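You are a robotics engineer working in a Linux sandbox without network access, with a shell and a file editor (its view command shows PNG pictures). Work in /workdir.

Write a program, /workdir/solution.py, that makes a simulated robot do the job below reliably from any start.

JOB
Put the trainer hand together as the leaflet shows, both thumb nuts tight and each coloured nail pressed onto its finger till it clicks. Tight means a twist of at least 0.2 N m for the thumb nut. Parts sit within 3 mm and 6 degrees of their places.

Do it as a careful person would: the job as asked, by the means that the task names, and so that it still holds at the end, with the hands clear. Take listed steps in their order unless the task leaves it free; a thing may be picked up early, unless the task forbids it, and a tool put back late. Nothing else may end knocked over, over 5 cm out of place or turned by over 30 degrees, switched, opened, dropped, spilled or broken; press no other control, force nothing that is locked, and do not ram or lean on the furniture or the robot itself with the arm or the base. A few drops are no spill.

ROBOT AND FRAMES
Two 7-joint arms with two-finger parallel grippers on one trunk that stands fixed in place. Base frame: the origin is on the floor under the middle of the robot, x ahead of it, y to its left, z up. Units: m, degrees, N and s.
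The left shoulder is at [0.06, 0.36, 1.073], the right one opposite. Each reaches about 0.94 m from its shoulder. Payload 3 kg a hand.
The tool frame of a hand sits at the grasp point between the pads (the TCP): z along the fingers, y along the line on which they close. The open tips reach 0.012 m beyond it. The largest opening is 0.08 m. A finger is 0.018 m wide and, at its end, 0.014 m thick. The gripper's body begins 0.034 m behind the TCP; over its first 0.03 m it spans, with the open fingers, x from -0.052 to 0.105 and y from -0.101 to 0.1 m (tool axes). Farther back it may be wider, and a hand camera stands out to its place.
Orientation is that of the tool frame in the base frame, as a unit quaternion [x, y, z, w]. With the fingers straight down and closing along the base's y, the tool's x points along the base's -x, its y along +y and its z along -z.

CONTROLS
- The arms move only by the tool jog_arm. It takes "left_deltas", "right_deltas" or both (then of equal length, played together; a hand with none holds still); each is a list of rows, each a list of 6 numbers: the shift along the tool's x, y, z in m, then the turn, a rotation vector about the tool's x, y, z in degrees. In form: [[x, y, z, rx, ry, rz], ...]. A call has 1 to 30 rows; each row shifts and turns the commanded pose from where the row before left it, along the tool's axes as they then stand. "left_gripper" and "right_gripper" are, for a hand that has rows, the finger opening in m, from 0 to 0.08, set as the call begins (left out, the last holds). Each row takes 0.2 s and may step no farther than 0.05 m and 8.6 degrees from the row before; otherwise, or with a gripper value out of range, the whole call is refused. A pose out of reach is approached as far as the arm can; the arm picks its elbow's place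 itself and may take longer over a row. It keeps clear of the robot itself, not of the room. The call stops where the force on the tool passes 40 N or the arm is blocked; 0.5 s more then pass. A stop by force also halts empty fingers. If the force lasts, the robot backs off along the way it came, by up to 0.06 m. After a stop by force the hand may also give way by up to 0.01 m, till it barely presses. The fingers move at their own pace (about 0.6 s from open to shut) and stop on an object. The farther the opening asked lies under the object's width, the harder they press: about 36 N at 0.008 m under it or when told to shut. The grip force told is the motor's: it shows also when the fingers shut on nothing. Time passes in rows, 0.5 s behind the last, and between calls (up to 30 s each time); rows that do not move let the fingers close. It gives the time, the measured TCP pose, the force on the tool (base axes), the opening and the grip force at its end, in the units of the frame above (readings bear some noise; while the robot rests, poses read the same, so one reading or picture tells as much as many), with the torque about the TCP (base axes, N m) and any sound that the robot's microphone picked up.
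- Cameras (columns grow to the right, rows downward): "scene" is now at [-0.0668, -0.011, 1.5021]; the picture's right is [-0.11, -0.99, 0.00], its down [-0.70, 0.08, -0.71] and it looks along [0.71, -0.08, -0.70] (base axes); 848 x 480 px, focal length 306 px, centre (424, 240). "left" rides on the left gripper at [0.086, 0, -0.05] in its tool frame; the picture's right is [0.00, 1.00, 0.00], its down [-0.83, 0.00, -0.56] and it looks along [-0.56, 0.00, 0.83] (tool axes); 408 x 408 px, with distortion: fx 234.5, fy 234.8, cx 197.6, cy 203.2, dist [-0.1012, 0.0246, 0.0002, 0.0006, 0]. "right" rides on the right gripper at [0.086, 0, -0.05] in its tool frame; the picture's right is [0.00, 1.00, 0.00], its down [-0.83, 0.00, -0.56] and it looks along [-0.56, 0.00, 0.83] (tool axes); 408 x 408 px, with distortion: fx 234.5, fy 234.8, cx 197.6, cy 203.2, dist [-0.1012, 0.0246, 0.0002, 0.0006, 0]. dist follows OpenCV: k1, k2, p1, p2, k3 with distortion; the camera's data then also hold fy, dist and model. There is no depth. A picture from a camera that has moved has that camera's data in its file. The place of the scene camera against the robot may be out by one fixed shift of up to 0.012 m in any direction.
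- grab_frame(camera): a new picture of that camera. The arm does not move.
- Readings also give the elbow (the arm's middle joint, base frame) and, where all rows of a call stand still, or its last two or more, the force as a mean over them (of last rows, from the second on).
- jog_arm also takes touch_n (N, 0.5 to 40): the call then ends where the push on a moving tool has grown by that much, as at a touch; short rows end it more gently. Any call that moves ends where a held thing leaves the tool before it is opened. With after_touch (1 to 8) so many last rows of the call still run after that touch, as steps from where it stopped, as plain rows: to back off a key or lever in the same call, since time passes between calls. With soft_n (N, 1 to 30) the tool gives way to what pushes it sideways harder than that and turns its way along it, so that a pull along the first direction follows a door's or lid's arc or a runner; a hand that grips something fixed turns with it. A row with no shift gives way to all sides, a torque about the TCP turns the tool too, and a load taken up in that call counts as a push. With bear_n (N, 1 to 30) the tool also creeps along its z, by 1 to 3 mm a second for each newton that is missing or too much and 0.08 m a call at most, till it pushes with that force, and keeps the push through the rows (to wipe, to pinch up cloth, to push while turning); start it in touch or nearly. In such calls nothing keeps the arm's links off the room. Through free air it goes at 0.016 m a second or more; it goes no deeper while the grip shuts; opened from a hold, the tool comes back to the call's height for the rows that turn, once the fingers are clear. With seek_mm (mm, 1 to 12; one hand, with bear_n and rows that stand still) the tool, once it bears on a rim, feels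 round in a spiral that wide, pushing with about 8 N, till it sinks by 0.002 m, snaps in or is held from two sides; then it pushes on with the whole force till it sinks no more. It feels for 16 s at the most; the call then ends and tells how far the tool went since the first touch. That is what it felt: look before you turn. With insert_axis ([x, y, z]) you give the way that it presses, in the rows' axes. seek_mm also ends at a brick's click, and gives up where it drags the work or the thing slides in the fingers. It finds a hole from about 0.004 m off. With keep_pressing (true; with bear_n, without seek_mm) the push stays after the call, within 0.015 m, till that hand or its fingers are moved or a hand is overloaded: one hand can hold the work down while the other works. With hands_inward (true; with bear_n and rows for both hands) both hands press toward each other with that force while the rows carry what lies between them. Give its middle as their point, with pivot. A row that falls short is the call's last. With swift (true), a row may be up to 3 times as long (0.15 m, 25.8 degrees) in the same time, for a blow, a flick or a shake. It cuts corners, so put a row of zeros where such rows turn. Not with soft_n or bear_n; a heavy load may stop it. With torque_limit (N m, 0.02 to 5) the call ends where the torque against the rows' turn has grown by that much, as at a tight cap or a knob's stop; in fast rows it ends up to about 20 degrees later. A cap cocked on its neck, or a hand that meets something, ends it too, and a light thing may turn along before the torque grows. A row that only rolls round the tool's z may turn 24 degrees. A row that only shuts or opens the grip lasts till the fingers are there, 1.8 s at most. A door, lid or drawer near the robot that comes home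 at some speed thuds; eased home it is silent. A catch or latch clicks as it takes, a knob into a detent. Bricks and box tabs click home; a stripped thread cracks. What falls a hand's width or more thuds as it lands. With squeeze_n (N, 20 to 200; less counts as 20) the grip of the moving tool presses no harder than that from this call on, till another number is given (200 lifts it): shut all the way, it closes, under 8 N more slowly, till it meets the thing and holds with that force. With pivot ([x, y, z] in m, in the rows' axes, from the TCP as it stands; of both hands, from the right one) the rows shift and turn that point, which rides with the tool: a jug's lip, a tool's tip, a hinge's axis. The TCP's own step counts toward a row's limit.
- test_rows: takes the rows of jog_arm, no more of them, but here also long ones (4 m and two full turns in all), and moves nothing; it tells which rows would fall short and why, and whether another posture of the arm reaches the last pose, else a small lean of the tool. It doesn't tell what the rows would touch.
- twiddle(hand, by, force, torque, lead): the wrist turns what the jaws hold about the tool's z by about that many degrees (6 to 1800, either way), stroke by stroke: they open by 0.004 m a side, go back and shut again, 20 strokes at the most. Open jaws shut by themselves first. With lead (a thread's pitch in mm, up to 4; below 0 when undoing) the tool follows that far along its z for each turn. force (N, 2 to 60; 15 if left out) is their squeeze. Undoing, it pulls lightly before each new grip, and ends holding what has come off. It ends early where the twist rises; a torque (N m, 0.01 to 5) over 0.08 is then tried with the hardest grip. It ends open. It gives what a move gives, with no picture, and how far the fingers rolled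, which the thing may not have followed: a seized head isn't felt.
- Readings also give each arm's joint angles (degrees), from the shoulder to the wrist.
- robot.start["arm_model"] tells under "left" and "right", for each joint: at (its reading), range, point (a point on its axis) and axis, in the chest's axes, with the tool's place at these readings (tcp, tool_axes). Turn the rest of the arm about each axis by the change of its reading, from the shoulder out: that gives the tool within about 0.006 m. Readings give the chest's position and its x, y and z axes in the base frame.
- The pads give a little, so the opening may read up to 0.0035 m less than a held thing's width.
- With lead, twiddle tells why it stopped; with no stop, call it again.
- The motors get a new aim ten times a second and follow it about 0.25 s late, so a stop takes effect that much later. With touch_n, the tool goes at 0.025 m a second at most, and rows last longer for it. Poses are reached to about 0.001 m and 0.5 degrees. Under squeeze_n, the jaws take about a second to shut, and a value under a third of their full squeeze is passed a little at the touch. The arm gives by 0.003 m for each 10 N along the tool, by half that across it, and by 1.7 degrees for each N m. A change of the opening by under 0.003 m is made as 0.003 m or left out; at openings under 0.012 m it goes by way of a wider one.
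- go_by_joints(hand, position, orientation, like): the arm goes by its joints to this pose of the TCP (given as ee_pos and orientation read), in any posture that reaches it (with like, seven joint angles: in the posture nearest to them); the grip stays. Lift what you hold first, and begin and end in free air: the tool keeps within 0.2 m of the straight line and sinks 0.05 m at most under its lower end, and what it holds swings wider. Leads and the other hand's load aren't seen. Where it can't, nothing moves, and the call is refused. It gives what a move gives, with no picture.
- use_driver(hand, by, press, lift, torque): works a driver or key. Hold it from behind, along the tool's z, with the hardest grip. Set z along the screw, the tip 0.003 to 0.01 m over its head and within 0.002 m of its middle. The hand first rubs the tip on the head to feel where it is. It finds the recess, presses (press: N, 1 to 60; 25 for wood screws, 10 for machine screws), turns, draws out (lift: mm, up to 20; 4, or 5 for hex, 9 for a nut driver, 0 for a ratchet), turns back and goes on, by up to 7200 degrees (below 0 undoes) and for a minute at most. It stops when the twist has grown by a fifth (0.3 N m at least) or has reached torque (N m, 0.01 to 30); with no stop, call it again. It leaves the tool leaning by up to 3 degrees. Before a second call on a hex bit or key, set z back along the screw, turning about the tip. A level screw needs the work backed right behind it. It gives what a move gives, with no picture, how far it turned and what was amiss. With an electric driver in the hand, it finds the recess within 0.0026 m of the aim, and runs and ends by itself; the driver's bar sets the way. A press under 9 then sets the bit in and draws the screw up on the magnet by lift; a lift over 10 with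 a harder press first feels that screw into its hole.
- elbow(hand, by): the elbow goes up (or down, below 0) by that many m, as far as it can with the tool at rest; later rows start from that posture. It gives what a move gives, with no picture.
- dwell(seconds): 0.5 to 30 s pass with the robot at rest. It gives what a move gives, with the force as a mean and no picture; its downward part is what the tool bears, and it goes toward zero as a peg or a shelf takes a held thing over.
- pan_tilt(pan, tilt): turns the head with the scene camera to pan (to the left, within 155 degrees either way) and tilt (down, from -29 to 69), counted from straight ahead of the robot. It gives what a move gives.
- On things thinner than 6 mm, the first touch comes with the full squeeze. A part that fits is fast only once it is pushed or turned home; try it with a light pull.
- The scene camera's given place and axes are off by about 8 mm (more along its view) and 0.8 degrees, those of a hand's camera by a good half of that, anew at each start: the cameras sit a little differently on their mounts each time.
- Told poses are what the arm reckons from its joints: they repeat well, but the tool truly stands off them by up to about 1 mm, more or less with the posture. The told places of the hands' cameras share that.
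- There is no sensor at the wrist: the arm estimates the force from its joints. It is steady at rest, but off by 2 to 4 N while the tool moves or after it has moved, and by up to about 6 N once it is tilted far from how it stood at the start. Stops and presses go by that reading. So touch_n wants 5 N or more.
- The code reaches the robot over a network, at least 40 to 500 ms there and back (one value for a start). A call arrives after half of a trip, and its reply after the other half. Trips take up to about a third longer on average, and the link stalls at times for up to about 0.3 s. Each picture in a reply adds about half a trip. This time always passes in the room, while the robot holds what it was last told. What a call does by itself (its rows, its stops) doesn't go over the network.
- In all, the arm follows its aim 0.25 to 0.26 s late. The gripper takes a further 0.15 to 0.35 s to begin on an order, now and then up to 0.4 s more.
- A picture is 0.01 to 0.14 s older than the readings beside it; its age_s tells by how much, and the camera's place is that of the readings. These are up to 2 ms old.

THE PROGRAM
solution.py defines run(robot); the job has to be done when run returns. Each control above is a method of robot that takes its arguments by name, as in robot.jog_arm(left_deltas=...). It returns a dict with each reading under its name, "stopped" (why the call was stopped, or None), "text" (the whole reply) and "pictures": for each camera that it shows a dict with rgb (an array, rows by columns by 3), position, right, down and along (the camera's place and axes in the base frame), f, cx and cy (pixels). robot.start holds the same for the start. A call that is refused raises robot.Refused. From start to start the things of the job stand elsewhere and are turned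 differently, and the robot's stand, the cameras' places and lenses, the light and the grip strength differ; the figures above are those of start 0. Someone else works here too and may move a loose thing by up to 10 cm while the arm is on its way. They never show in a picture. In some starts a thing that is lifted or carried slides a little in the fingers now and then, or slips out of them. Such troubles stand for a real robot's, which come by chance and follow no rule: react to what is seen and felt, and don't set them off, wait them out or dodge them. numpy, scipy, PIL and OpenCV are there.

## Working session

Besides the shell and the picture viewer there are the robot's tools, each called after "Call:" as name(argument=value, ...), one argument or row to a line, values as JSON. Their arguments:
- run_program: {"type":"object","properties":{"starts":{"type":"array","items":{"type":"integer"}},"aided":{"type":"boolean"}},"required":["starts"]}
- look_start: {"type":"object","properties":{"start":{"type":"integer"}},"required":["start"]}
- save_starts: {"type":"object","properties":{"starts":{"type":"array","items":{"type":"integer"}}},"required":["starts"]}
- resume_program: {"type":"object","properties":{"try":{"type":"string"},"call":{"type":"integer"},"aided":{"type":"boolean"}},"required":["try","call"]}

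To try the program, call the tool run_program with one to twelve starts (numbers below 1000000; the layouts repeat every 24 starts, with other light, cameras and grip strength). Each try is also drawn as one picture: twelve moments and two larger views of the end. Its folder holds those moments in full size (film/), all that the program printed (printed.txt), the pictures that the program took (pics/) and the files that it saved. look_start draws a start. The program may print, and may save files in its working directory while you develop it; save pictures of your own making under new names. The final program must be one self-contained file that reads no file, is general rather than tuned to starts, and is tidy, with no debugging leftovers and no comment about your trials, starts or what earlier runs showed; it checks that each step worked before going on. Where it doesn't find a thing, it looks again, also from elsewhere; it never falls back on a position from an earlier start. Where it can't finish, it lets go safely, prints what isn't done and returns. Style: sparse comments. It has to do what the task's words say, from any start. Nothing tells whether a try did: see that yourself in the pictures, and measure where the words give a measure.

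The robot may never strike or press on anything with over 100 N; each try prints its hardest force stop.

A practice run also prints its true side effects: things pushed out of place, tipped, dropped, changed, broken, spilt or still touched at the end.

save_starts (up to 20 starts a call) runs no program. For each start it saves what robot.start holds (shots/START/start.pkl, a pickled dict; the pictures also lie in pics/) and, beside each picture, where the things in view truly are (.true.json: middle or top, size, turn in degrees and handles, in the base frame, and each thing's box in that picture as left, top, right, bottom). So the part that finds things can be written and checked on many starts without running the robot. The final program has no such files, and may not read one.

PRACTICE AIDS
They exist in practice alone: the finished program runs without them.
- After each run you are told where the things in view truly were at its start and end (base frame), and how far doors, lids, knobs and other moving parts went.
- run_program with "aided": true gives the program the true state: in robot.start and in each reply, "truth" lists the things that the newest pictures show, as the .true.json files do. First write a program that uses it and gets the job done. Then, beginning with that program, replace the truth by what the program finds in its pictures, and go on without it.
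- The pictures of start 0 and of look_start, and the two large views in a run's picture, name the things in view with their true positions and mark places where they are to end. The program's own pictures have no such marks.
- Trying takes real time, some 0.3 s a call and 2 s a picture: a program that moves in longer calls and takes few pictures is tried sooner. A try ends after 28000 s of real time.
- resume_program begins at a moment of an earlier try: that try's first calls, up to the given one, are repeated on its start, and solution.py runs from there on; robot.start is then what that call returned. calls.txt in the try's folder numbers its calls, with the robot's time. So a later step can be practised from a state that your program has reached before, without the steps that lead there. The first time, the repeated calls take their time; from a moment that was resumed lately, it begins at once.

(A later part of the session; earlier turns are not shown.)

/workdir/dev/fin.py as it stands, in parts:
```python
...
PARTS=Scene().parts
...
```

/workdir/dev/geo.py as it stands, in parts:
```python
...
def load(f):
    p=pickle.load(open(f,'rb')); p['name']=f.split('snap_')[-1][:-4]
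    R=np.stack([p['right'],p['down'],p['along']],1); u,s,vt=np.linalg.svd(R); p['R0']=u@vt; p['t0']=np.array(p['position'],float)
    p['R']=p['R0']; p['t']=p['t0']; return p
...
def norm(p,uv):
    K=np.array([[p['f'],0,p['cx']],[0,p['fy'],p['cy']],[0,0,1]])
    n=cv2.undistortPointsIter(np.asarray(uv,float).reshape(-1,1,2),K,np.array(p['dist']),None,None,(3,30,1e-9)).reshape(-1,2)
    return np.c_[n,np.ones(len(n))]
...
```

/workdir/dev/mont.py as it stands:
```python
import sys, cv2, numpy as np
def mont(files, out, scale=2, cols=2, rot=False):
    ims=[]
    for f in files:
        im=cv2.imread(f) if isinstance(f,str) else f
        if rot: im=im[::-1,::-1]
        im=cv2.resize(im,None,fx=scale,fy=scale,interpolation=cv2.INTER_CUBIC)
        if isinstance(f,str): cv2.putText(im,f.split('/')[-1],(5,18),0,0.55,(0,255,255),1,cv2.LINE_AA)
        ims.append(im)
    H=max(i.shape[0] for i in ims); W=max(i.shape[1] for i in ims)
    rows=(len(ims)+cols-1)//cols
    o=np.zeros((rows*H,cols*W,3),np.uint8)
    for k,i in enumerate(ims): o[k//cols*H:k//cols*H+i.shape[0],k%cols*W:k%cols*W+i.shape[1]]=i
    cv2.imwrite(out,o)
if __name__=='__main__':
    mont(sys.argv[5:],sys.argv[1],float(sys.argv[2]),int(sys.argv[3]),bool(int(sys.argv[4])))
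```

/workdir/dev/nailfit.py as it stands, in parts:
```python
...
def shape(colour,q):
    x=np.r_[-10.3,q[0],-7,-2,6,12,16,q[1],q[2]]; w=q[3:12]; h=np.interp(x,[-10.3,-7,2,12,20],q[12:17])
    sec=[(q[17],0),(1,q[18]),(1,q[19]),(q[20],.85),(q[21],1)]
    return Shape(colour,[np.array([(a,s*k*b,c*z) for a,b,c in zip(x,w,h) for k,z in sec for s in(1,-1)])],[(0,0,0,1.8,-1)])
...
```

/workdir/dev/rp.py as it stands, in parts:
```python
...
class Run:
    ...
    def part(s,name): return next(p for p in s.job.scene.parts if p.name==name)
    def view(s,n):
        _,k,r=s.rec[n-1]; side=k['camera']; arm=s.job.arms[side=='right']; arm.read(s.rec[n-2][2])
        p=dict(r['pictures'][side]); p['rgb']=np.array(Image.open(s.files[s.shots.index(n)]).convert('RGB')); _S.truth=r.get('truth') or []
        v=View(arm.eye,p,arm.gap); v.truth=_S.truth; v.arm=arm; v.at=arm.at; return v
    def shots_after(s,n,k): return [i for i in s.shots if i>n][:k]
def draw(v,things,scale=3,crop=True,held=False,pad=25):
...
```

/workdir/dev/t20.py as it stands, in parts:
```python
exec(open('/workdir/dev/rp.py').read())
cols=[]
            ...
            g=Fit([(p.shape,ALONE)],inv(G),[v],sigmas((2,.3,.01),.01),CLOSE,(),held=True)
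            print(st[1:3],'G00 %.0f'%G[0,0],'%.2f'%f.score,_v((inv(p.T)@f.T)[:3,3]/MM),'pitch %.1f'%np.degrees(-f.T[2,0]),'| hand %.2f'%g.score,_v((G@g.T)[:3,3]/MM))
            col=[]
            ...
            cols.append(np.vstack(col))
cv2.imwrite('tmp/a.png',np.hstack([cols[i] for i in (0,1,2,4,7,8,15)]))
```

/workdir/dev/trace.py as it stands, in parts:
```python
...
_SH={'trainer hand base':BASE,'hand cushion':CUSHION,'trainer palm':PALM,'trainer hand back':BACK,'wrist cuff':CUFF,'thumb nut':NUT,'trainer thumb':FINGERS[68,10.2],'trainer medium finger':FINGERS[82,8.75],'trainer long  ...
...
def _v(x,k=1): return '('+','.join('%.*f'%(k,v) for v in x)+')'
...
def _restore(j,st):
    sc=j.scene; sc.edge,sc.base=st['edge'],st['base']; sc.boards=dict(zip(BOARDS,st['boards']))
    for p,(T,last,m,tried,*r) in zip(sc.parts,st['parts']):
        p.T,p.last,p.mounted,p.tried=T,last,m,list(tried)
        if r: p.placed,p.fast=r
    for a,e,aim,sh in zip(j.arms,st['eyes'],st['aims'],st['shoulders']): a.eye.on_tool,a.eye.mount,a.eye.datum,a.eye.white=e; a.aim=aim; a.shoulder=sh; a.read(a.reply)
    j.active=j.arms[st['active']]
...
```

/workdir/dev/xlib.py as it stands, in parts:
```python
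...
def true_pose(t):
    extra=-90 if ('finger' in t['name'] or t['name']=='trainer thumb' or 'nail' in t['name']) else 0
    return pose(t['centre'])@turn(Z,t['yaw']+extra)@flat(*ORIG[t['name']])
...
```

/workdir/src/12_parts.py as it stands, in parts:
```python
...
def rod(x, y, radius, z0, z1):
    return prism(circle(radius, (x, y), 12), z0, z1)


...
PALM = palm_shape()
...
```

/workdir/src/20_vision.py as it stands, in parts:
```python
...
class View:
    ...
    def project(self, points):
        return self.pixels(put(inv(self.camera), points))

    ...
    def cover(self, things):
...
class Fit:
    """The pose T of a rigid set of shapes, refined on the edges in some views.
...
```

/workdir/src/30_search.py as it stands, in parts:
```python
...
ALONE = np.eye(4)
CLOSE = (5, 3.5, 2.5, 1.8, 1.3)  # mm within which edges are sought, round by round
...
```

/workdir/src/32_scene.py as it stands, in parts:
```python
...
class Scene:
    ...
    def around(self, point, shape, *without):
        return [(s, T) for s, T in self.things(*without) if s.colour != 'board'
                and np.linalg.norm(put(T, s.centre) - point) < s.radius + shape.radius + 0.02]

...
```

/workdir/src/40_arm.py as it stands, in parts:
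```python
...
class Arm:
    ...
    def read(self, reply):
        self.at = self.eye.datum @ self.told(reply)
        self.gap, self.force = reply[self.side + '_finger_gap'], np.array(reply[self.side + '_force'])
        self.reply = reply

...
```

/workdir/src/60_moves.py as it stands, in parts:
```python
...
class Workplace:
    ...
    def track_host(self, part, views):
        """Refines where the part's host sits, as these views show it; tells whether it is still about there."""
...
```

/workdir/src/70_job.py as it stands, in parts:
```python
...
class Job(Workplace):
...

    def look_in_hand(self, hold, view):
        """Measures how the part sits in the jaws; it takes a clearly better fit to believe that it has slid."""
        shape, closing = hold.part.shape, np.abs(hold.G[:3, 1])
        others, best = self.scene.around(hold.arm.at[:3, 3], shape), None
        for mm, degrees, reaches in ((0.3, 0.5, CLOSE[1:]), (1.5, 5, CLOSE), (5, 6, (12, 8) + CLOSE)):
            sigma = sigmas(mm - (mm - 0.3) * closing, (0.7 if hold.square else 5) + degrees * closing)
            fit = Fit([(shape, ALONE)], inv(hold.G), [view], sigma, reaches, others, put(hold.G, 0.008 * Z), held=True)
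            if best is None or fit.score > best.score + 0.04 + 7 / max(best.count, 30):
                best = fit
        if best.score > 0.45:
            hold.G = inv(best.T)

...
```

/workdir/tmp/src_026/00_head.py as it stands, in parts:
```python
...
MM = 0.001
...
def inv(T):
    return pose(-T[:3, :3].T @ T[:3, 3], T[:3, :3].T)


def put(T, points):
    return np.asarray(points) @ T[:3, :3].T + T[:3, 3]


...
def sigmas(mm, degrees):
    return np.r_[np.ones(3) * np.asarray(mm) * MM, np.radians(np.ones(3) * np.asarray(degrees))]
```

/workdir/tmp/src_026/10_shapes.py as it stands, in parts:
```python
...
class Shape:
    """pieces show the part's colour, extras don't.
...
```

```bash
cd /workdir && cat > dev/t21.py <<'E'
exec(open('/workdir/dev/rp.py').read())
cols=[]
for a in sys.argv[1:]:
    name,n=a.split(':'); n=int(n); R=Run(name); j=R.job
    st=[s for s in R.states if s[0]=='pick' and s[2]<n][-1]
    _restore(j,st[3]); p=R.part(st[1]); sc=j.scene
    vs=[R.view(k) for k in R.shots_after(st[2],2)]; up=np.abs(p.T[2,:3])
    f=Fit([(p.shape,ALONE)],p.T,vs,sigmas(2-1.3*up,.1+2*up),CLOSE,sc.around(p.centre,p.shape,p))
    s2=[s for s in R.states if s[0]=='look_in_hand' and s[2]<n][-1]; G=s2[4]; _restore(j,s2[3])
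    ws=[R.view(k) for k in [i for i in R.shots if i<=s2[2]][-2:]]
    held=cv2.dilate(ws[-1].cover([(p.shape.solids,ws[-1].at@inv(G))]),np.ones((9,9),np.uint8))
    for v in ws: v.open[held>0]=0
    j.track_host(p,ws); P=sc.base@p.host.placed
    print(a,p.name,'G',_v(G[:3,3]/MM,0),'G00 %.0f'%G[0,0],'pick %.2f'%f.score,'pitch %.1f roll %.1f'%(np.degrees(-f.T[2,0]),np.degrees(f.T[2,1])),'palm z%.1f'%((p.host.placed-p.host.drawn)[2,3]/MM))
    pin=Shape('skin',[rod(*(inv(p.host.drawn)@p.drawn)[:2,3]/MM,2.5,10,19.5)]); col=[]
    for w,th,pt in [(v,[(p.shape,f.T)],put(f.T,[0,0,.008])) for v in vs]+[(v,[(PALM,P),(pin,P,(0,0,255)),(p.shape,v.at@inv(G),(255,0,0))],put(sc.base@p.seat,[0,0,z])) for v,z in zip(ws,(.005,.02))]:
        im=draw(w,th,3,False); im=cv2.copyMakeBorder(im,300,300,300,300,0); c=(w.project(pt)*3).astype(int)+300; h=190 if w is ws[1] else 110
        col.append(im[c[1]-h:c[1]+h,c[0]-130:c[0]+130])
    cols.append(np.vstack(col))
cv2.imwrite('tmp/a.png',np.hstack(cols))
E
python3 dev/t21.py 039_start1:210 039_start9:152 039_start9:205 039_start22:276 039_start64:266 039_start68:255
```

```text
039_start1:210 index finger G (68,0,15) G00 1 pick 0.85 pitch 0.4 roll -0.2 palm z0.4
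039_start9:152 little finger G (31,0,16) G00 -1 pick 0.77 pitch 0.7 roll -0.3 palm z0.4
039_start9:205 little finger G (31,0,17) G00 -1 pick 0.85 pitch 0.5 roll -0.7 palm z0.2
039_start22:276 ring finger G (54,0,18) G00 -1 pick 0.83 pitch 0.3 roll -2.6 palm z0.0
039_start64:266 ring finger G (61,0,19) G00 -1 pick 0.83 pitch 0.5 roll 2.3 palm z-0.1
039_start68:255 ring finger G (61,0,18) G00 1 pick 0.85 pitch 0.1 roll -0.1 palm z-0.3
```

View /workdir/tmp/a.png

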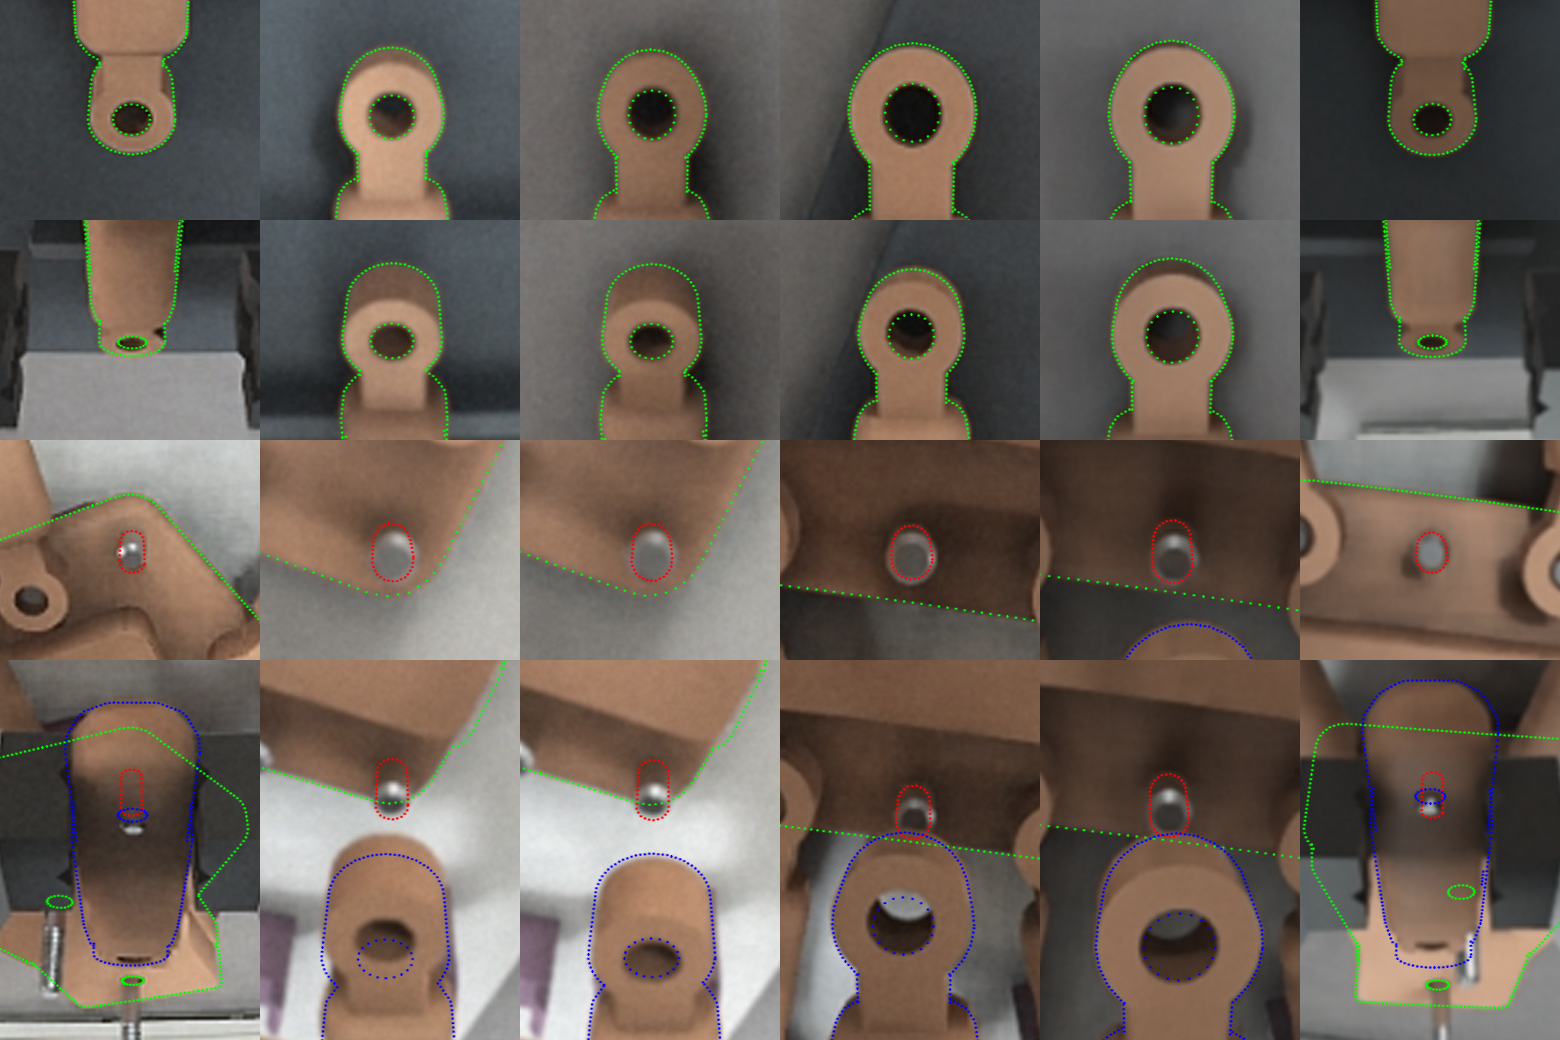

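```bash
cd /workdir && for a in 1:210 9:152 9:205 22:276 64:266 68:255; do s=${a%:*}; n=${a#*:}; awk -v n=$n '$1>=n-20 && $1<=n' runs/039_start$s/trace.txt | grep "pick\|grasp\|look_in\|~\|place\|track_host" | sed 's/ \+/ /g' | cut -d' ' -f4- | cut -c1-130; echo; done; cat > dev/t22.py <<'E'
exec(open('/workdir/dev/fin.py').read().split("if __name__")[0])
import re
rows={}; M={}
for d in sorted(sum([glob.glob(f'/workdir/runs/{a}_start*') for a in sys.argv[1:]],[])):
    rec=pickle.load(open(d+'/rec.pkl','rb'))['rec']; acc={}
    for n,k,r in rec:
        if n=='grab_frame' and r.get('truth'):
            for p in PARTS:
                if not p.host: continue
                for u in [t for t in r['truth'] if _SH.get(t['name']) is p.host.shape and t['tilt']<2]:
                    S=true_pose(u)@inv(p.host.drawn)@p.drawn
                    for t in r['truth']:
                        if _SH.get(t['name']) is p.shape and t['tilt']<2:
                            o=(inv(S)@true_pose(t))[:3,3]/MM
                            if np.linalg.norm(o)<5: acc.setdefault(p.name,[]).append(o[:2])
    for k,v in acc.items(): rows.setdefault(k,[]).append(np.mean(v,0))
    for l in open(d+'/trace.txt'):
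        m=re.search(r'pick (.+?) [lr] G',l)
        if m: cur=m.group(1); first=True
        m=re.search(r'(thread|poise) (\w+).*miss\(([-\d.]+),([-\d.]+)\)',l)
        if m and first and abs(float(m.group(3)))<9: M.setdefault(cur,[]).append((float(m.group(3)),float(m.group(4)))); first=False
for k,v in rows.items():
    v=np.array(v); m=np.array(M[k]); print(k,'seated',v.mean(0).round(1),v.std(0).round(1),'aim',len(m),m.mean(0).round(1),m.std(0).round(1))
E
python3 dev/t22.py 038 039
```

```text
pick index finger r G(68,0,14) lean8/8 open12 room2.9 c3.0
grasp look score0.85 n451 corr(-0.1,0.1,-0.0)
grasp gap15.7 F(0,1,0)
place lift3.5 lean1 play6 c6.1
look_in_hand score0.29/0.39/0.57 n34 moved(1.9,0.3,7.2)(0.0,4.3,-0.2) err(-1.6,-0.5,3.8) yaw-0.3 tilt 3/8
track_host True v2 score0.81 n150 d(-0.6,0.2,0.6)-0.2 err(-0.3,1.2,-0.0) yaw-0.1 tilt 0/0
~ jog_arm {'touch_n': 7} row 4 (right hand): touch F (1,1,-1) z68.8 gap15.7 []

pick little finger r G(31,0,16) lean1/0 open12 room2.4 c0.8
grasp look score0.77 n373 corr(0.3,-0.4,-0.0)
grasp gap16.7 F(-2,0,-1)
place lift2.0 lean3 play6 c2.3
look_in_hand score0.65/0.72/0.74 n121 moved(-0.7,0.2,-1.5)(0.1,-1.2,-0.2) err(-2.4,-1.4,-0.9) yaw-0.5 tilt 4/4
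track_host True v2 score0.78 n362 d(0.5,0.2,0.1)-0.2 err(0.2,-0.0,0.1) yaw-0.2 tilt 0/0
~ jog_arm {'touch_n': 7} row 5 (right hand): touch F (-1,1,0) z58.7 gap16.7 []

pick little finger r G(31,0,16) lean1/0 open12 room2.6 c0.4
grasp look score0.85 n392 corr(-0.1,0.4,0.0)
grasp gap16.7 F(-2,1,-1)
place lift2.0 lean3 play6 c1.9
look_in_hand score0.74/0.74/0.75 n117 moved(0.5,0.2,0.5)(0.1,-0.1,-0.4) err(-1.4,-0.4,0.3) yaw-0.5 tilt 3/3
track_host True v2 score0.79 n362 d(-0.2,-0.1,-0.0)-0.1 err(0.2,-0.8,-0.1) yaw-0.3 tilt 0/0
~ jog_arm {'touch_n': 7} row 5 (right hand): touch F (-2,1,0) z58.1 gap16.7 []

pick ring finger r G(54,0,18) lean8/8 open12 room2.5 c5.1
grasp look score0.83 n529 corr(-0.2,0.3,-0.0)
grasp gap16.8 F(0,-0,-1)
place lift3.5 lean0 play6 c6.8
look_in_hand score0.70/0.69/0.69 n172 moved(0.1,0.1,-0.2)(0.6,-0.2,0.1) err(-1.0,-0.1,-1.3) yaw-0.1 tilt 8/9
track_host True v2 score0.85 n242 d(0.2,0.8,0.5)-0.4 err(0.8,0.8,-0.3) yaw0.1 tilt 0/0

pick ring finger l G(60,0,18) lean2/0 open12 room3.7 c2.7
grasp look score0.83 n522 corr(-0.2,-0.0,0.0)
grasp gap16.6 F(-0,1,-0)
place lift3.5 lean8 play6 c4.8
look_in_hand score0.78/0.79/0.79 n197 moved(0.1,-0.1,-0.4)(-0.8,-0.6,0.1) err(-0.0,-0.2,-1.2) yaw0.1 tilt 9/9
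track_host True v2 score0.80 n205 d(0.3,0.9,-0.2)-0.4 err(0.2,0.2,-0.4) yaw-0.5 tilt 0/0

pick ring finger r G(61,0,17) lean8/8 open12 room5.1 c3.3
grasp look score0.85 n457 corr(-0.1,0.4,-0.0)
grasp gap16.5 F(-1,3,3)
place lift3.5 lean0 play6 c6.1
look_in_hand score0.57/0.65/0.71 n43 moved(-0.1,-0.0,-0.1)(-0.0,-0.4,0.3) err(-1.4,-0.5,1.3) yaw0.1 tilt 8/10
track_host True v2 score0.79 n261 d(0.6,0.7,0.0)0.4 err(0.2,-0.3,-0.5) yaw0.3 tilt 0/0
~ jog_arm {'touch_n': 7} row 4 (right hand): touch F (-1,1,0) z69.0 gap16.3 []

thumb seated [ 0.3 -0.3] [0.3 0.2] aim 14 [-0.5 -0.2] [0.9 0.5]
little finger seated [-0.3 -0.6] [0.2 0.3] aim 15 [-1.  -0.3] [0.8 0.5]
middle finger seated [-0.  -0.3] [0.3 0.3] aim 14 [-1.  -0.2] [0.6 0.8]
index finger seated [-0.  -0.2] [0.2 0.6] aim 15 [-1.6 -0.7] [1.  1.1]
ring finger seated [-0.1 -0.6] [0.3 0.3] aim 14 [-2.1 -0.4] [0.7 0.7]
purple nail seated [ 0.2 -0.1] [0.3 0.5] aim 18 [ 0.3 -0.3] [1.3 0.7]
blue nail seated [0.3 0. ] [0.4 0.3] aim 13 [-1.   0.1] [1.2 0.7]
teal nail seated [0.3 0.1] [0.4 0.2] aim 22 [-0.8  0.1] [0.8 0.9]
red nail seated [0.2 0.1] [0.4 0.5] aim 16 [-0.1 -0.2] [0.6 0.5]
yellow nail seated [ 0.4 -0. ] [0.3 0.5] aim 19 [-0.4 -0.1] [0.7 0.8]
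```

```bash
cd /workdir && cat mk.sh && wc src/*.py && cat src/70_job.py
```

```text
#!/bin/bash
# mk.sh [dev files...] : build solution.py
cd /workdir; cat src/*.py "$@" > solution.py; python3 -m py_compile solution.py && wc -l solution.py
   86   246  1964 src/00_head.py
   70   440  3261 src/10_shapes.py
  110   949  5900 src/12_parts.py
  306  1946 14769 src/20_vision.py
  110   805  5724 src/30_search.py
  142   914  7022 src/32_scene.py
  142   735  6212 src/40_arm.py
  403  2813 20626 src/50_plan.py
  243  1393 11915 src/60_moves.py
  425  2213 20118 src/70_job.py
 2037 12454 97511 total


# ---------------------------------------------------------------- the job

# Where to feel for a pin that was missed, in mm along the finger.
PIN_SPOTS = (0, 0, 1.5, -1.5)


class Job(Workplace):

    def pick(self, hold):
        """Takes a part, after a last look at it, and lifts it clear."""
        arm, part = hold.arm, hold.part
        part.tried.append(hold.G)
        views = self.sight(arm, backed_off(hold.start, 0.028), part.T[:3, 3] if part.host else None, hold.opening)
        others = self.scene.around(part.centre, part.shape, part)
        upright = np.abs(part.T[2, :3])
        sigma = sigmas(2 - (1.3 if len(views) > 1 else 1.9) * upright, 0.1 + 2 * upright)
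        fit = Fit([(part.shape, ALONE)], part.T, views, sigma, CLOSE, others)
        shift = put(fit.T, part.shape.centre) - part.centre
        if fit.count > 40 and (fit.score < 0.35 or np.linalg.norm(shift) > 0.005):
            raise Trouble(f'the {part.name} has moved')
        start = fit.T @ inv(part.T) @ hold.start
        self.grasp(hold, raised(start, -shift[2]))
        hold.G = hold.G @ exp(log(inv(start) @ arm.at) * (1, 0, 1, 0, 1, 0))  # the pads set the rest right
        arm.load, part.last, part.T = hold, part.centre, None
        if arm.go(raised(arm.aim, 0.015), step=0.005, touch_n=15):
            part.T, part.fast = fit.T, part.is_nail
            self.let_go(arm, hold.opening)
            raise Trouble(f'the {part.name} is caught')

    def grasp(self, hold, T):
        arm = hold.arm
        if self.lower(arm, T, backed_off(T, 0.008)) > 0.002:
            arm.fly(backed_off(arm.aim, 0.03))
            raise Trouble(f'something is in the way of the jaws at the {hold.part.name}')
        arm.set_jaws(0)
        if not hold.width - 0.0045 < arm.gap < hold.width + 0.002:
            self.let_go(arm, hold.opening)
            raise Trouble(f'the jaws shut badly on the {hold.part.name}')

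    def lower(self, arm, goal, *through, step=0.003):
        """Goes down by touch and leaves the tool unloaded; tells how far above the goal it was stopped."""
        free = arm.force[2]
        stopped = through and arm.go(*through, step=0.005, touch_n=8) or arm.go(goal, step=step, touch_n=7)
        short = arm.at[2, 3] - goal[2, 3] if stopped else 0
        if stopped:
            self.ease(arm, free)
        return short

    def ease(self, arm, free, spare=0.0007):
        rise = 0.0003 * max(arm.force[2] - free, 0) + spare
        if rise > 0.0006:
            arm.go(raised(arm.aim, rise))

    def press(self, arm, force, free, floor):
        """Presses straight down, step by step, until something clicks or the force is reached."""
        clicks = arm.clicks
        for _ in range(18):
            lack = force - (arm.force[2] - free)
            if arm.clicks > clicks or lack < 1 or arm.at[2, 3] < floor:
                return
            if arm.go(raised(arm.aim, -np.clip(lack / 3000, 0.0008, 0.0025)), rest=2):
                return

    def let_go(self, arm, opening):
        arm.load = None
        arm.set_jaws(opening)
        arm.fly(backed_off(arm.aim, 0.025), step=0.02)

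    def look_in_hand(self, hold, view):
        """Measures how the part sits in the jaws; it takes a clearly better fit to believe that it has slid."""
        shape, closing = hold.part.shape, np.abs(hold.G[:3, 1])
        others, best = self.scene.around(hold.arm.at[:3, 3], shape), None
        for mm, degrees, reaches in ((0.3, 0.5, CLOSE[1:]), (1.5, 5, CLOSE), (5, 6, (12, 8) + CLOSE)):
            sigma = sigmas(mm - (mm - 0.3) * closing, (0.7 if hold.square else 5) + degrees * closing)
            fit = Fit([(shape, ALONE)], inv(hold.G), [view], sigma, reaches, others, put(hold.G, 0.008 * Z), held=True)
            if best is None or fit.score > best.score + 0.04 + 7 / max(best.count, 30):
                best = fit
        if best.score > 0.45:
            hold.G = inv(best.T)

    def plan(self, part, T=None):
        """The best way to take a part straight to its place, if there is one, and all holds on it."""
        relief = self.relief(part)
        part = part if T is None else part.put_at(T)
        options = [holds(arm, part, relief) for arm in self.arms]
        ways = [best_release(held, self.scene.base, relief) for held in options]
        return min(filter(None, ways), key=lambda way: way[1].cost, default=None), sorted(sum(options, []), key=lambda hold: hold.cost)

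    def bring(self, part):
        """Takes a part to its place, or else makes it easier to take."""
        scene, relief = self.scene, self.relief(part)
        way, options = self.plan(part)
        nudge = None if way else roll_over(scene, self.arms, part, relief)
        if len(part.tried) > 2 or not (nudge or options):
            nudge = draw_clear(scene, self.arms, part, relief) or nudge
        elif not (nudge or way) and options[0].cost > 14:
            nudge = draw_clear(scene, self.arms, part, relief, options[0].cost - 4)
        if nudge:
            self.nudge(part, nudge)
        elif way:
            if self.gauge is not way[0].arm:
                self.check_base(way[0].arm)
            self.pick(way[0])
            self.place(*way)
        elif options:
            hold = self.best_to_right(options)
            self.pick(hold)
            if not hold.square:
                self.look_in_hand(hold, hold.arm.look())
            self.put_down(self.hand_over(hold) if needs_turning(hold) else hold)
        else:
            raise Lost(f'the jaws cannot get at the {part.name}')

    def nudge(self, part, nudge):
        arm = nudge.arm
        self.travel(arm, raised(nudge.start, 0.012), 0)
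        arm.go(raised(nudge.start, -0.003), step=0.002, touch_n=5)
        arm.go(pose(nudge.shift) @ arm.aim, step=0.003, bear_n=5)
        part.T, part.tried = nudge.result, []
        arm.fly(raised(arm.aim, 0.025))

    def best_to_right(self, options):
        """The hold from which a part is best turned upright."""
        options = sorted(options, key=lambda hold: hold.cost + (20 if needs_turning(hold) else 0.12 * max(lean(hold.G) - 23, 0)))
        weighed = set()
        for hold in options:
            kind = (hold.arm.side, *np.round(hold.G[:2, 3] / 0.004), *np.round(hold.G[:2, 0] * 2))
            if kind not in weighed and (not needs_turning(hold) or counter_hold(hold, self.other(hold.arm))):
                return hold
            weighed.add(kind)
        return options[0]

    def hand_over(self, hold):
        """The other arm takes the part from its top."""
        giver, taker = hold.arm, self.other(hold.arm)
        self.travel(giver, giving_pose(giver))
        self.look_in_hand(hold, giver.look())
        counter = counter_hold(hold, taker)
        if counter is None:
            return hold
        T = giver.at @ inv(hold.G) @ counter.G
        self.travel(taker, T @ pose((0, 0, -0.08)), counter.width + 0.016, alone=False)
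        if not taker.go(T, step=0.01, touch_n=10) or apart(taker.at, T)[0] < 0.003:
            taker.set_jaws(0)
        if counter.width - 0.0045 < taker.gap < counter.width + 0.002:
            hold, leaving, opening = counter, giver, hold.width + 0.016
        else:
            leaving, opening = taker, counter.width + 0.016
        leaving.load, hold.arm.load = None, hold
        leaving.set_jaws(opening)
        leaving.fly(leaving.aim @ pose((0, 0, -0.08)), step=0.02)
        hold.part.last = hold.arm.at[:3, 3]
        return hold

    def put_down(self, hold):
        """Leaves a held part on free ground, if possible where it can then be taken straight to its place."""
        arm, part, scene, relief = hold.arm, hold.part, self.scene, self.relief()
        near = put(scene.base, part.seat[:3, 3])
        for upright, margin in ((True, 8), (False, 20), (False, 8)):
            ways = put_downs(hold, flat_places(scene, relief, part.shape, margin), relief, near, upright)
            if ways:
                break
        else:
            raise Trouble(f'there is no room to put the {part.name} down')
        best, weighed = (np.inf, ways[0]), []
        for way in ways if upright else []:
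            if len(weighed) < 24 and way[0].cost + 2 < best[0] and all(np.abs(way[1] - T).max() > 0.045 for T in weighed):
                weighed.append(way[1])
                onward = self.plan(part, way[1])[0]
                best = min(best, (way[0].cost + onward[1].cost if onward else np.inf, way), key=lambda pair: pair[0])
        release, place = best[1]
        T = release.goal @ hold.G
        self.travel(arm, raised(T, 0.014))
        self.lower(arm, T)
        part.T, part.tried = place, []
        self.let_go(arm, hold.width + release.play)

    def take_aim(self, hold, T):
        """Measures a held part and its seat from T; tells whether the seat is about where it was."""
        arm, part, scene = hold.arm, hold.part, self.scene
        views = self.sight(arm, T, put(scene.base, part.seat[:3, 3]) if part.host else None)
        part.last = arm.at[:3, 3]
        self.look_in_hand(hold, views[-1])
        held = cv2.dilate(views[-1].cover([(part.shape.solids, arm.at @ inv(hold.G))]), np.ones((9, 9), np.uint8))
        for view in views:
            view.open[held > 0] = 0
        if part.host:
            return self.track_host(part, views)
        fit = scene.fit_base(views, sigmas((2, 2, 0.1), (0.02, 0.02, 1)), scene.loose())
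        return fit.count < 100 or fit.score > 0.25

    def place(self, hold, release):
        """Puts a held part onto its stud or pin, or drops it onto its peg from just above."""
        arm, part, scene = hold.arm, hold.part, self.scene
        spots, checked = list(PIN_SPOTS) if part.is_finger else [0, 0], False
        for _ in range(len(spots) + 3):
            hover, before = max(part.entry + 0.006 - release.goal[2, 3], 0.004), hold.G
            T = scene.base @ part.seat @ release.goal @ hold.G
            if not self.take_aim(hold, raised(T, 0.028 if part.host else hover)) and not checked:
                self.check_base(self.other(arm))
                checked = True
                continue
            distance, angle = apart(before, hold.G)
            if distance > 0.002 or angle > 3 or checked:
                way = best_release([hold], scene.base, self.relief())
                if way is None:
                    break
                hover, release = max(hover + release.goal[2, 3] - way[1].goal[2, 3], 0.004), way[1]
            T = scene.base @ part.seat @ flat(spots.pop(0), 0, 0) @ release.goal @ hold.G
            if part.is_nail:
                arm.poise(T)
            else:
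                self.travel(arm, raised(T, hover))
            if part.is_nail or self.thread(hold, T, hover):
                part.T, part.tried = scene.base @ raised(part.seat, THREAD * MM * (part.shape is NUT)), []
                return self.let_go(arm, hold.width + release.play)
            arm.go(raised(T, hover), step=0.005)
            if not spots:
                break
        self.put_down(hold)

    def thread(self, hold, T, hover):
        """Lowers a held part; tells whether its hole has found the stud or pin."""
        arm, free = hold.arm, hold.arm.force[2]
        short = self.lower(arm, T)
        if hold.part.is_finger:
            return max(short, arm.at[2, 3] - T[2, 3]) < 0.0012
        if short > 0.002:
            arm.jog([STILL] * 2, bear_n=8, seek_mm=4, insert_axis=(-arm.aim[2, :3]).tolist())
            self.ease(arm, free, max(T[2, 3] - arm.at[2, 3], 0.0007))
        return arm.at[2, 3] < T[2, 3] + max(hover - 0.010, 0.0025)

    def press_home(self, nail):
        """Presses on a nail that lies on its peg with the shut jaws; tells whether it clicked."""
        touch = wipe(self.arms, nail, np.zeros(3), nail.T, self.relief(nail))
        if touch is None:
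            return False
        arm, clicks = touch.arm, touch.arm.clicks
        self.travel(arm, raised(touch.start, 0.012), 0)
        arm.go(raised(touch.start, 0.003), rest=3)
        self.press(arm, 32, arm.force[2], touch.start[2, 3] - 0.008)
        arm.go(raised(touch.start, 0.025), step=0.01)
        return arm.clicks > clicks

    def tighten(self, nut):
        """Runs a nut down its stud; tells whether it came tight."""
        scene = self.scene
        height = max((inv(scene.base @ nut.seat) @ nut.T)[2, 3], 0)

        def grip(arm, tilt):
            middle = put(scene.base @ nut.seat, (height + 0.0087) * Z)
            yaw = heading(middle - arm.shoulder) - 45 * arm.sign
            return pose(middle) @ leaned(arm, middle, tilt, yaw) @ pose((0, 0, -0.0083 + tilt * 0.00008))

        stances = [(arm, tilt) for tilt in range(0, 25, 2) for arm in (self.active, self.other(self.active))]
        arm, tilt = next(((arm, tilt) for arm, tilt in stances if arm.reaches(grip(arm, tilt), 0.003)), (None, 0))
        if arm is None:
            raise Lost(f'the {nut.name} is out of reach')
        if self.gauge is not arm:
            self.check_base(arm)
        T = grip(arm, tilt)
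        self.travel(arm, raised(T, 0.016), 0.038)
        if self.lower(arm, T) > 0.003:
            raise Trouble(f'something is in the way of the jaws at the {nut.name}')
        tight, floor = False, T[2, 3] - height - 0.0018
        for _ in range(5):
            turns = (arm.at[2, 3] - floor) / MM
            if tight or turns < 0.3:
                break
            stopped = arm.call('twiddle', hand=arm.side, by=float(min(360 * turns, 1800)), force=15, torque=0.33, lead=1)
            tight = 'torque asked' in (stopped or '')
            arm.resync()
        nut.T = scene.base @ raised(nut.seat, max(arm.at[2, 3] - floor - 0.0018, 0))
        self.let_go(arm, 0.038)
        return tight

    def misplacement(self, part):
        """How far a part is off its seat: sideways and upward in m, tilted and turned in degrees."""
        off = inv(self.scene.base @ part.seat) @ part.T
        shifts = [put(off, k * part.shape.centre) - k * part.shape.centre for k in range(3 if part.is_finger else 2)]
        headings = heading(np.array([off, inv(self.scene.base @ part.drawn) @ part.T])[:, :3, 0])
        twist = min(np.abs(wrap(headings - spin)).max() for spin in part.shape.spins)
        return max(np.hypot(*shift[:2]) for shift in shifts[:2]), max(shift[2] for shift in shifts), lean(off @ DOWN), twist

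    def is_on(self, part):
        """Whether a part sits on its stud, pin or peg, though it may not be fast yet."""
        if part.shape is NUT:
            limits = 0.0035, 0.011, 40, 180
        elif part.is_nail:
            limits = (0.004, 0.005, 25, 10) if part.fast else (0.0018, 0.004, 9, 4.5)
        else:
            limits = 0.0045, 0.003, 25 if part.is_finger else 7, 5
        return bool(np.all(np.less(self.misplacement(part), limits)))

    def settle(self, part):
        part.placed, part.mounted = levelled(inv(self.scene.base) @ part.T, part.drawn[2, 3]), True

    def review(self, part):
        """Measures a mounted part anew; it counts as loose again if it has left its place."""
        part.mounted, part.T = False, self.scene.base @ part.placed
        if self.confirm(part) and self.is_on(part):
            self.settle(part)

    def mount(self, part):
        """Gets one part into its place, and sees that it is."""
        pressed = False
        for _ in range(10):
            try:
                self.locate(part)
                if not self.is_on(part) or (pressed and not part.fast):
                    part.fast = pressed = False
                    self.bring(part)
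                elif part.shape is NUT and not (part.fast and self.misplacement(part)[1] < 0.003):
                    part.fast = self.tighten(part)
                elif part.is_nail and not part.fast:
                    part.fast, pressed = self.press_home(part), True
                else:
                    return self.settle(part)
            except Trouble as trouble:
                print(trouble)
                self.recover()

    def recover(self, tries=3):
        """Frees the arms and puts down what they still hold."""
        try:
            for arm in self.arms:
                if apart(arm.aim, arm.home)[0] > 0.02:
                    arm.go(raised(arm.aim, 0.02), step=0.01)
            for arm in self.arms:
                if arm.load and self.gauge is None:
                    self.check_base(self.other(arm))
                if arm.load:
                    self.put_down(arm.load)
        except Trouble:
            if tries == 1:
                raise
            self.recover(tries - 1)

    def draw_base_near(self):
        """Slides the base by a cradle until the upright tool reaches its studs and finger tips."""
        scene = self.scene
        for _ in range(4):
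            shift = base_shift(scene, self.arms)
            if np.linalg.norm(shift) < 0.008:
                return
            relief, middle, options = self.relief(), put(scene.base, BASE.extras[0].centre), []
            for pin, angle, length, _, _ in DIGITS.values():
                cradle = Part('base', CRADLE, flat(*pin, 0, angle) @ flat(length - 18, 0, 0))
                cradle.T = scene.base @ cradle.seat
                lever = abs(np.cross(cradle.centre - middle, unit(shift))[2])
                options += [(hold.cost + lever / 0.008, hold) for arm in self.arms for hold in holds(arm, cradle, relief)
                            if hold.square and arm.reaches(pose(shift) @ hold.start)]
            if not options:
                return
            hold = min(options, key=lambda pair: pair[0])[1]
            arm, known = hold.arm, scene.base
            try:
                self.check_base(arm)
                if apart(known, scene.base)[0] > 0.005:
                    continue
                T = scene.base @ inv(known) @ hold.start
                self.travel(arm, backed_off(T, 0.028), hold.opening)
                self.grasp(hold, T)
                arm.go(pose(shift) @ T, step=0.008, touch_n=25)
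                scene.base = pose((arm.at[:3, 3] - T[:3, 3]) * (1, 1, 0)) @ scene.base
                self.let_go(arm, hold.opening)
            except Trouble as trouble:
                print(trouble)
                self.recover()
            self.check_base(arm)

    def do_step(self, parts):
        """Mounts the parts of one of the leaflet's steps; tells whether all are in place."""
        for _ in range(3):
            for part in parts:
                try:
                    if not part.mounted:
                        self.mount(part)
                except Lost as loss:
                    print(loss)
            for part in parts:
                try:
                    if part.mounted and (part.is_finger or part.is_nail):
                        self.review(part)
                except Trouble as trouble:
                    print(trouble)
                    self.recover()
            if all(part.mounted for part in parts):
                return True
        return False

    def assemble(self):
        self.survey()
        self.draw_base_near()
        for step in self.scene.steps:
            if not self.do_step(step):
                return
        for nail in self.scene.steps[-1]:
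            self.review(nail.host)

    def leave(self):
        """Sets down what is still held and takes both hands away."""
        for arm in self.arms:
            try:
                if arm.load:
                    opening = arm.load.width + 0.008
                    self.lower(arm, raised(arm.aim, TABLE - arm.aim[2, 3]), step=0.005)
                    self.let_go(arm, opening)
                self.travel(arm, arm.home, alone=False)
            except Trouble as trouble:
                print(trouble)
                arm.go(raised(arm.aim, 0.08), step=0.02)


def run(robot):
    job = Job(robot)
    try:
        job.assemble()
    except (Trouble, Lost, robot.Refused) as reason:
        print('Stopped:', reason)
    job.leave()
    left = [part.name for part in job.scene.parts if not part.mounted]
    print('Not done: ' + ', '.join(left) if left else 'The trainer hand is together.')
```

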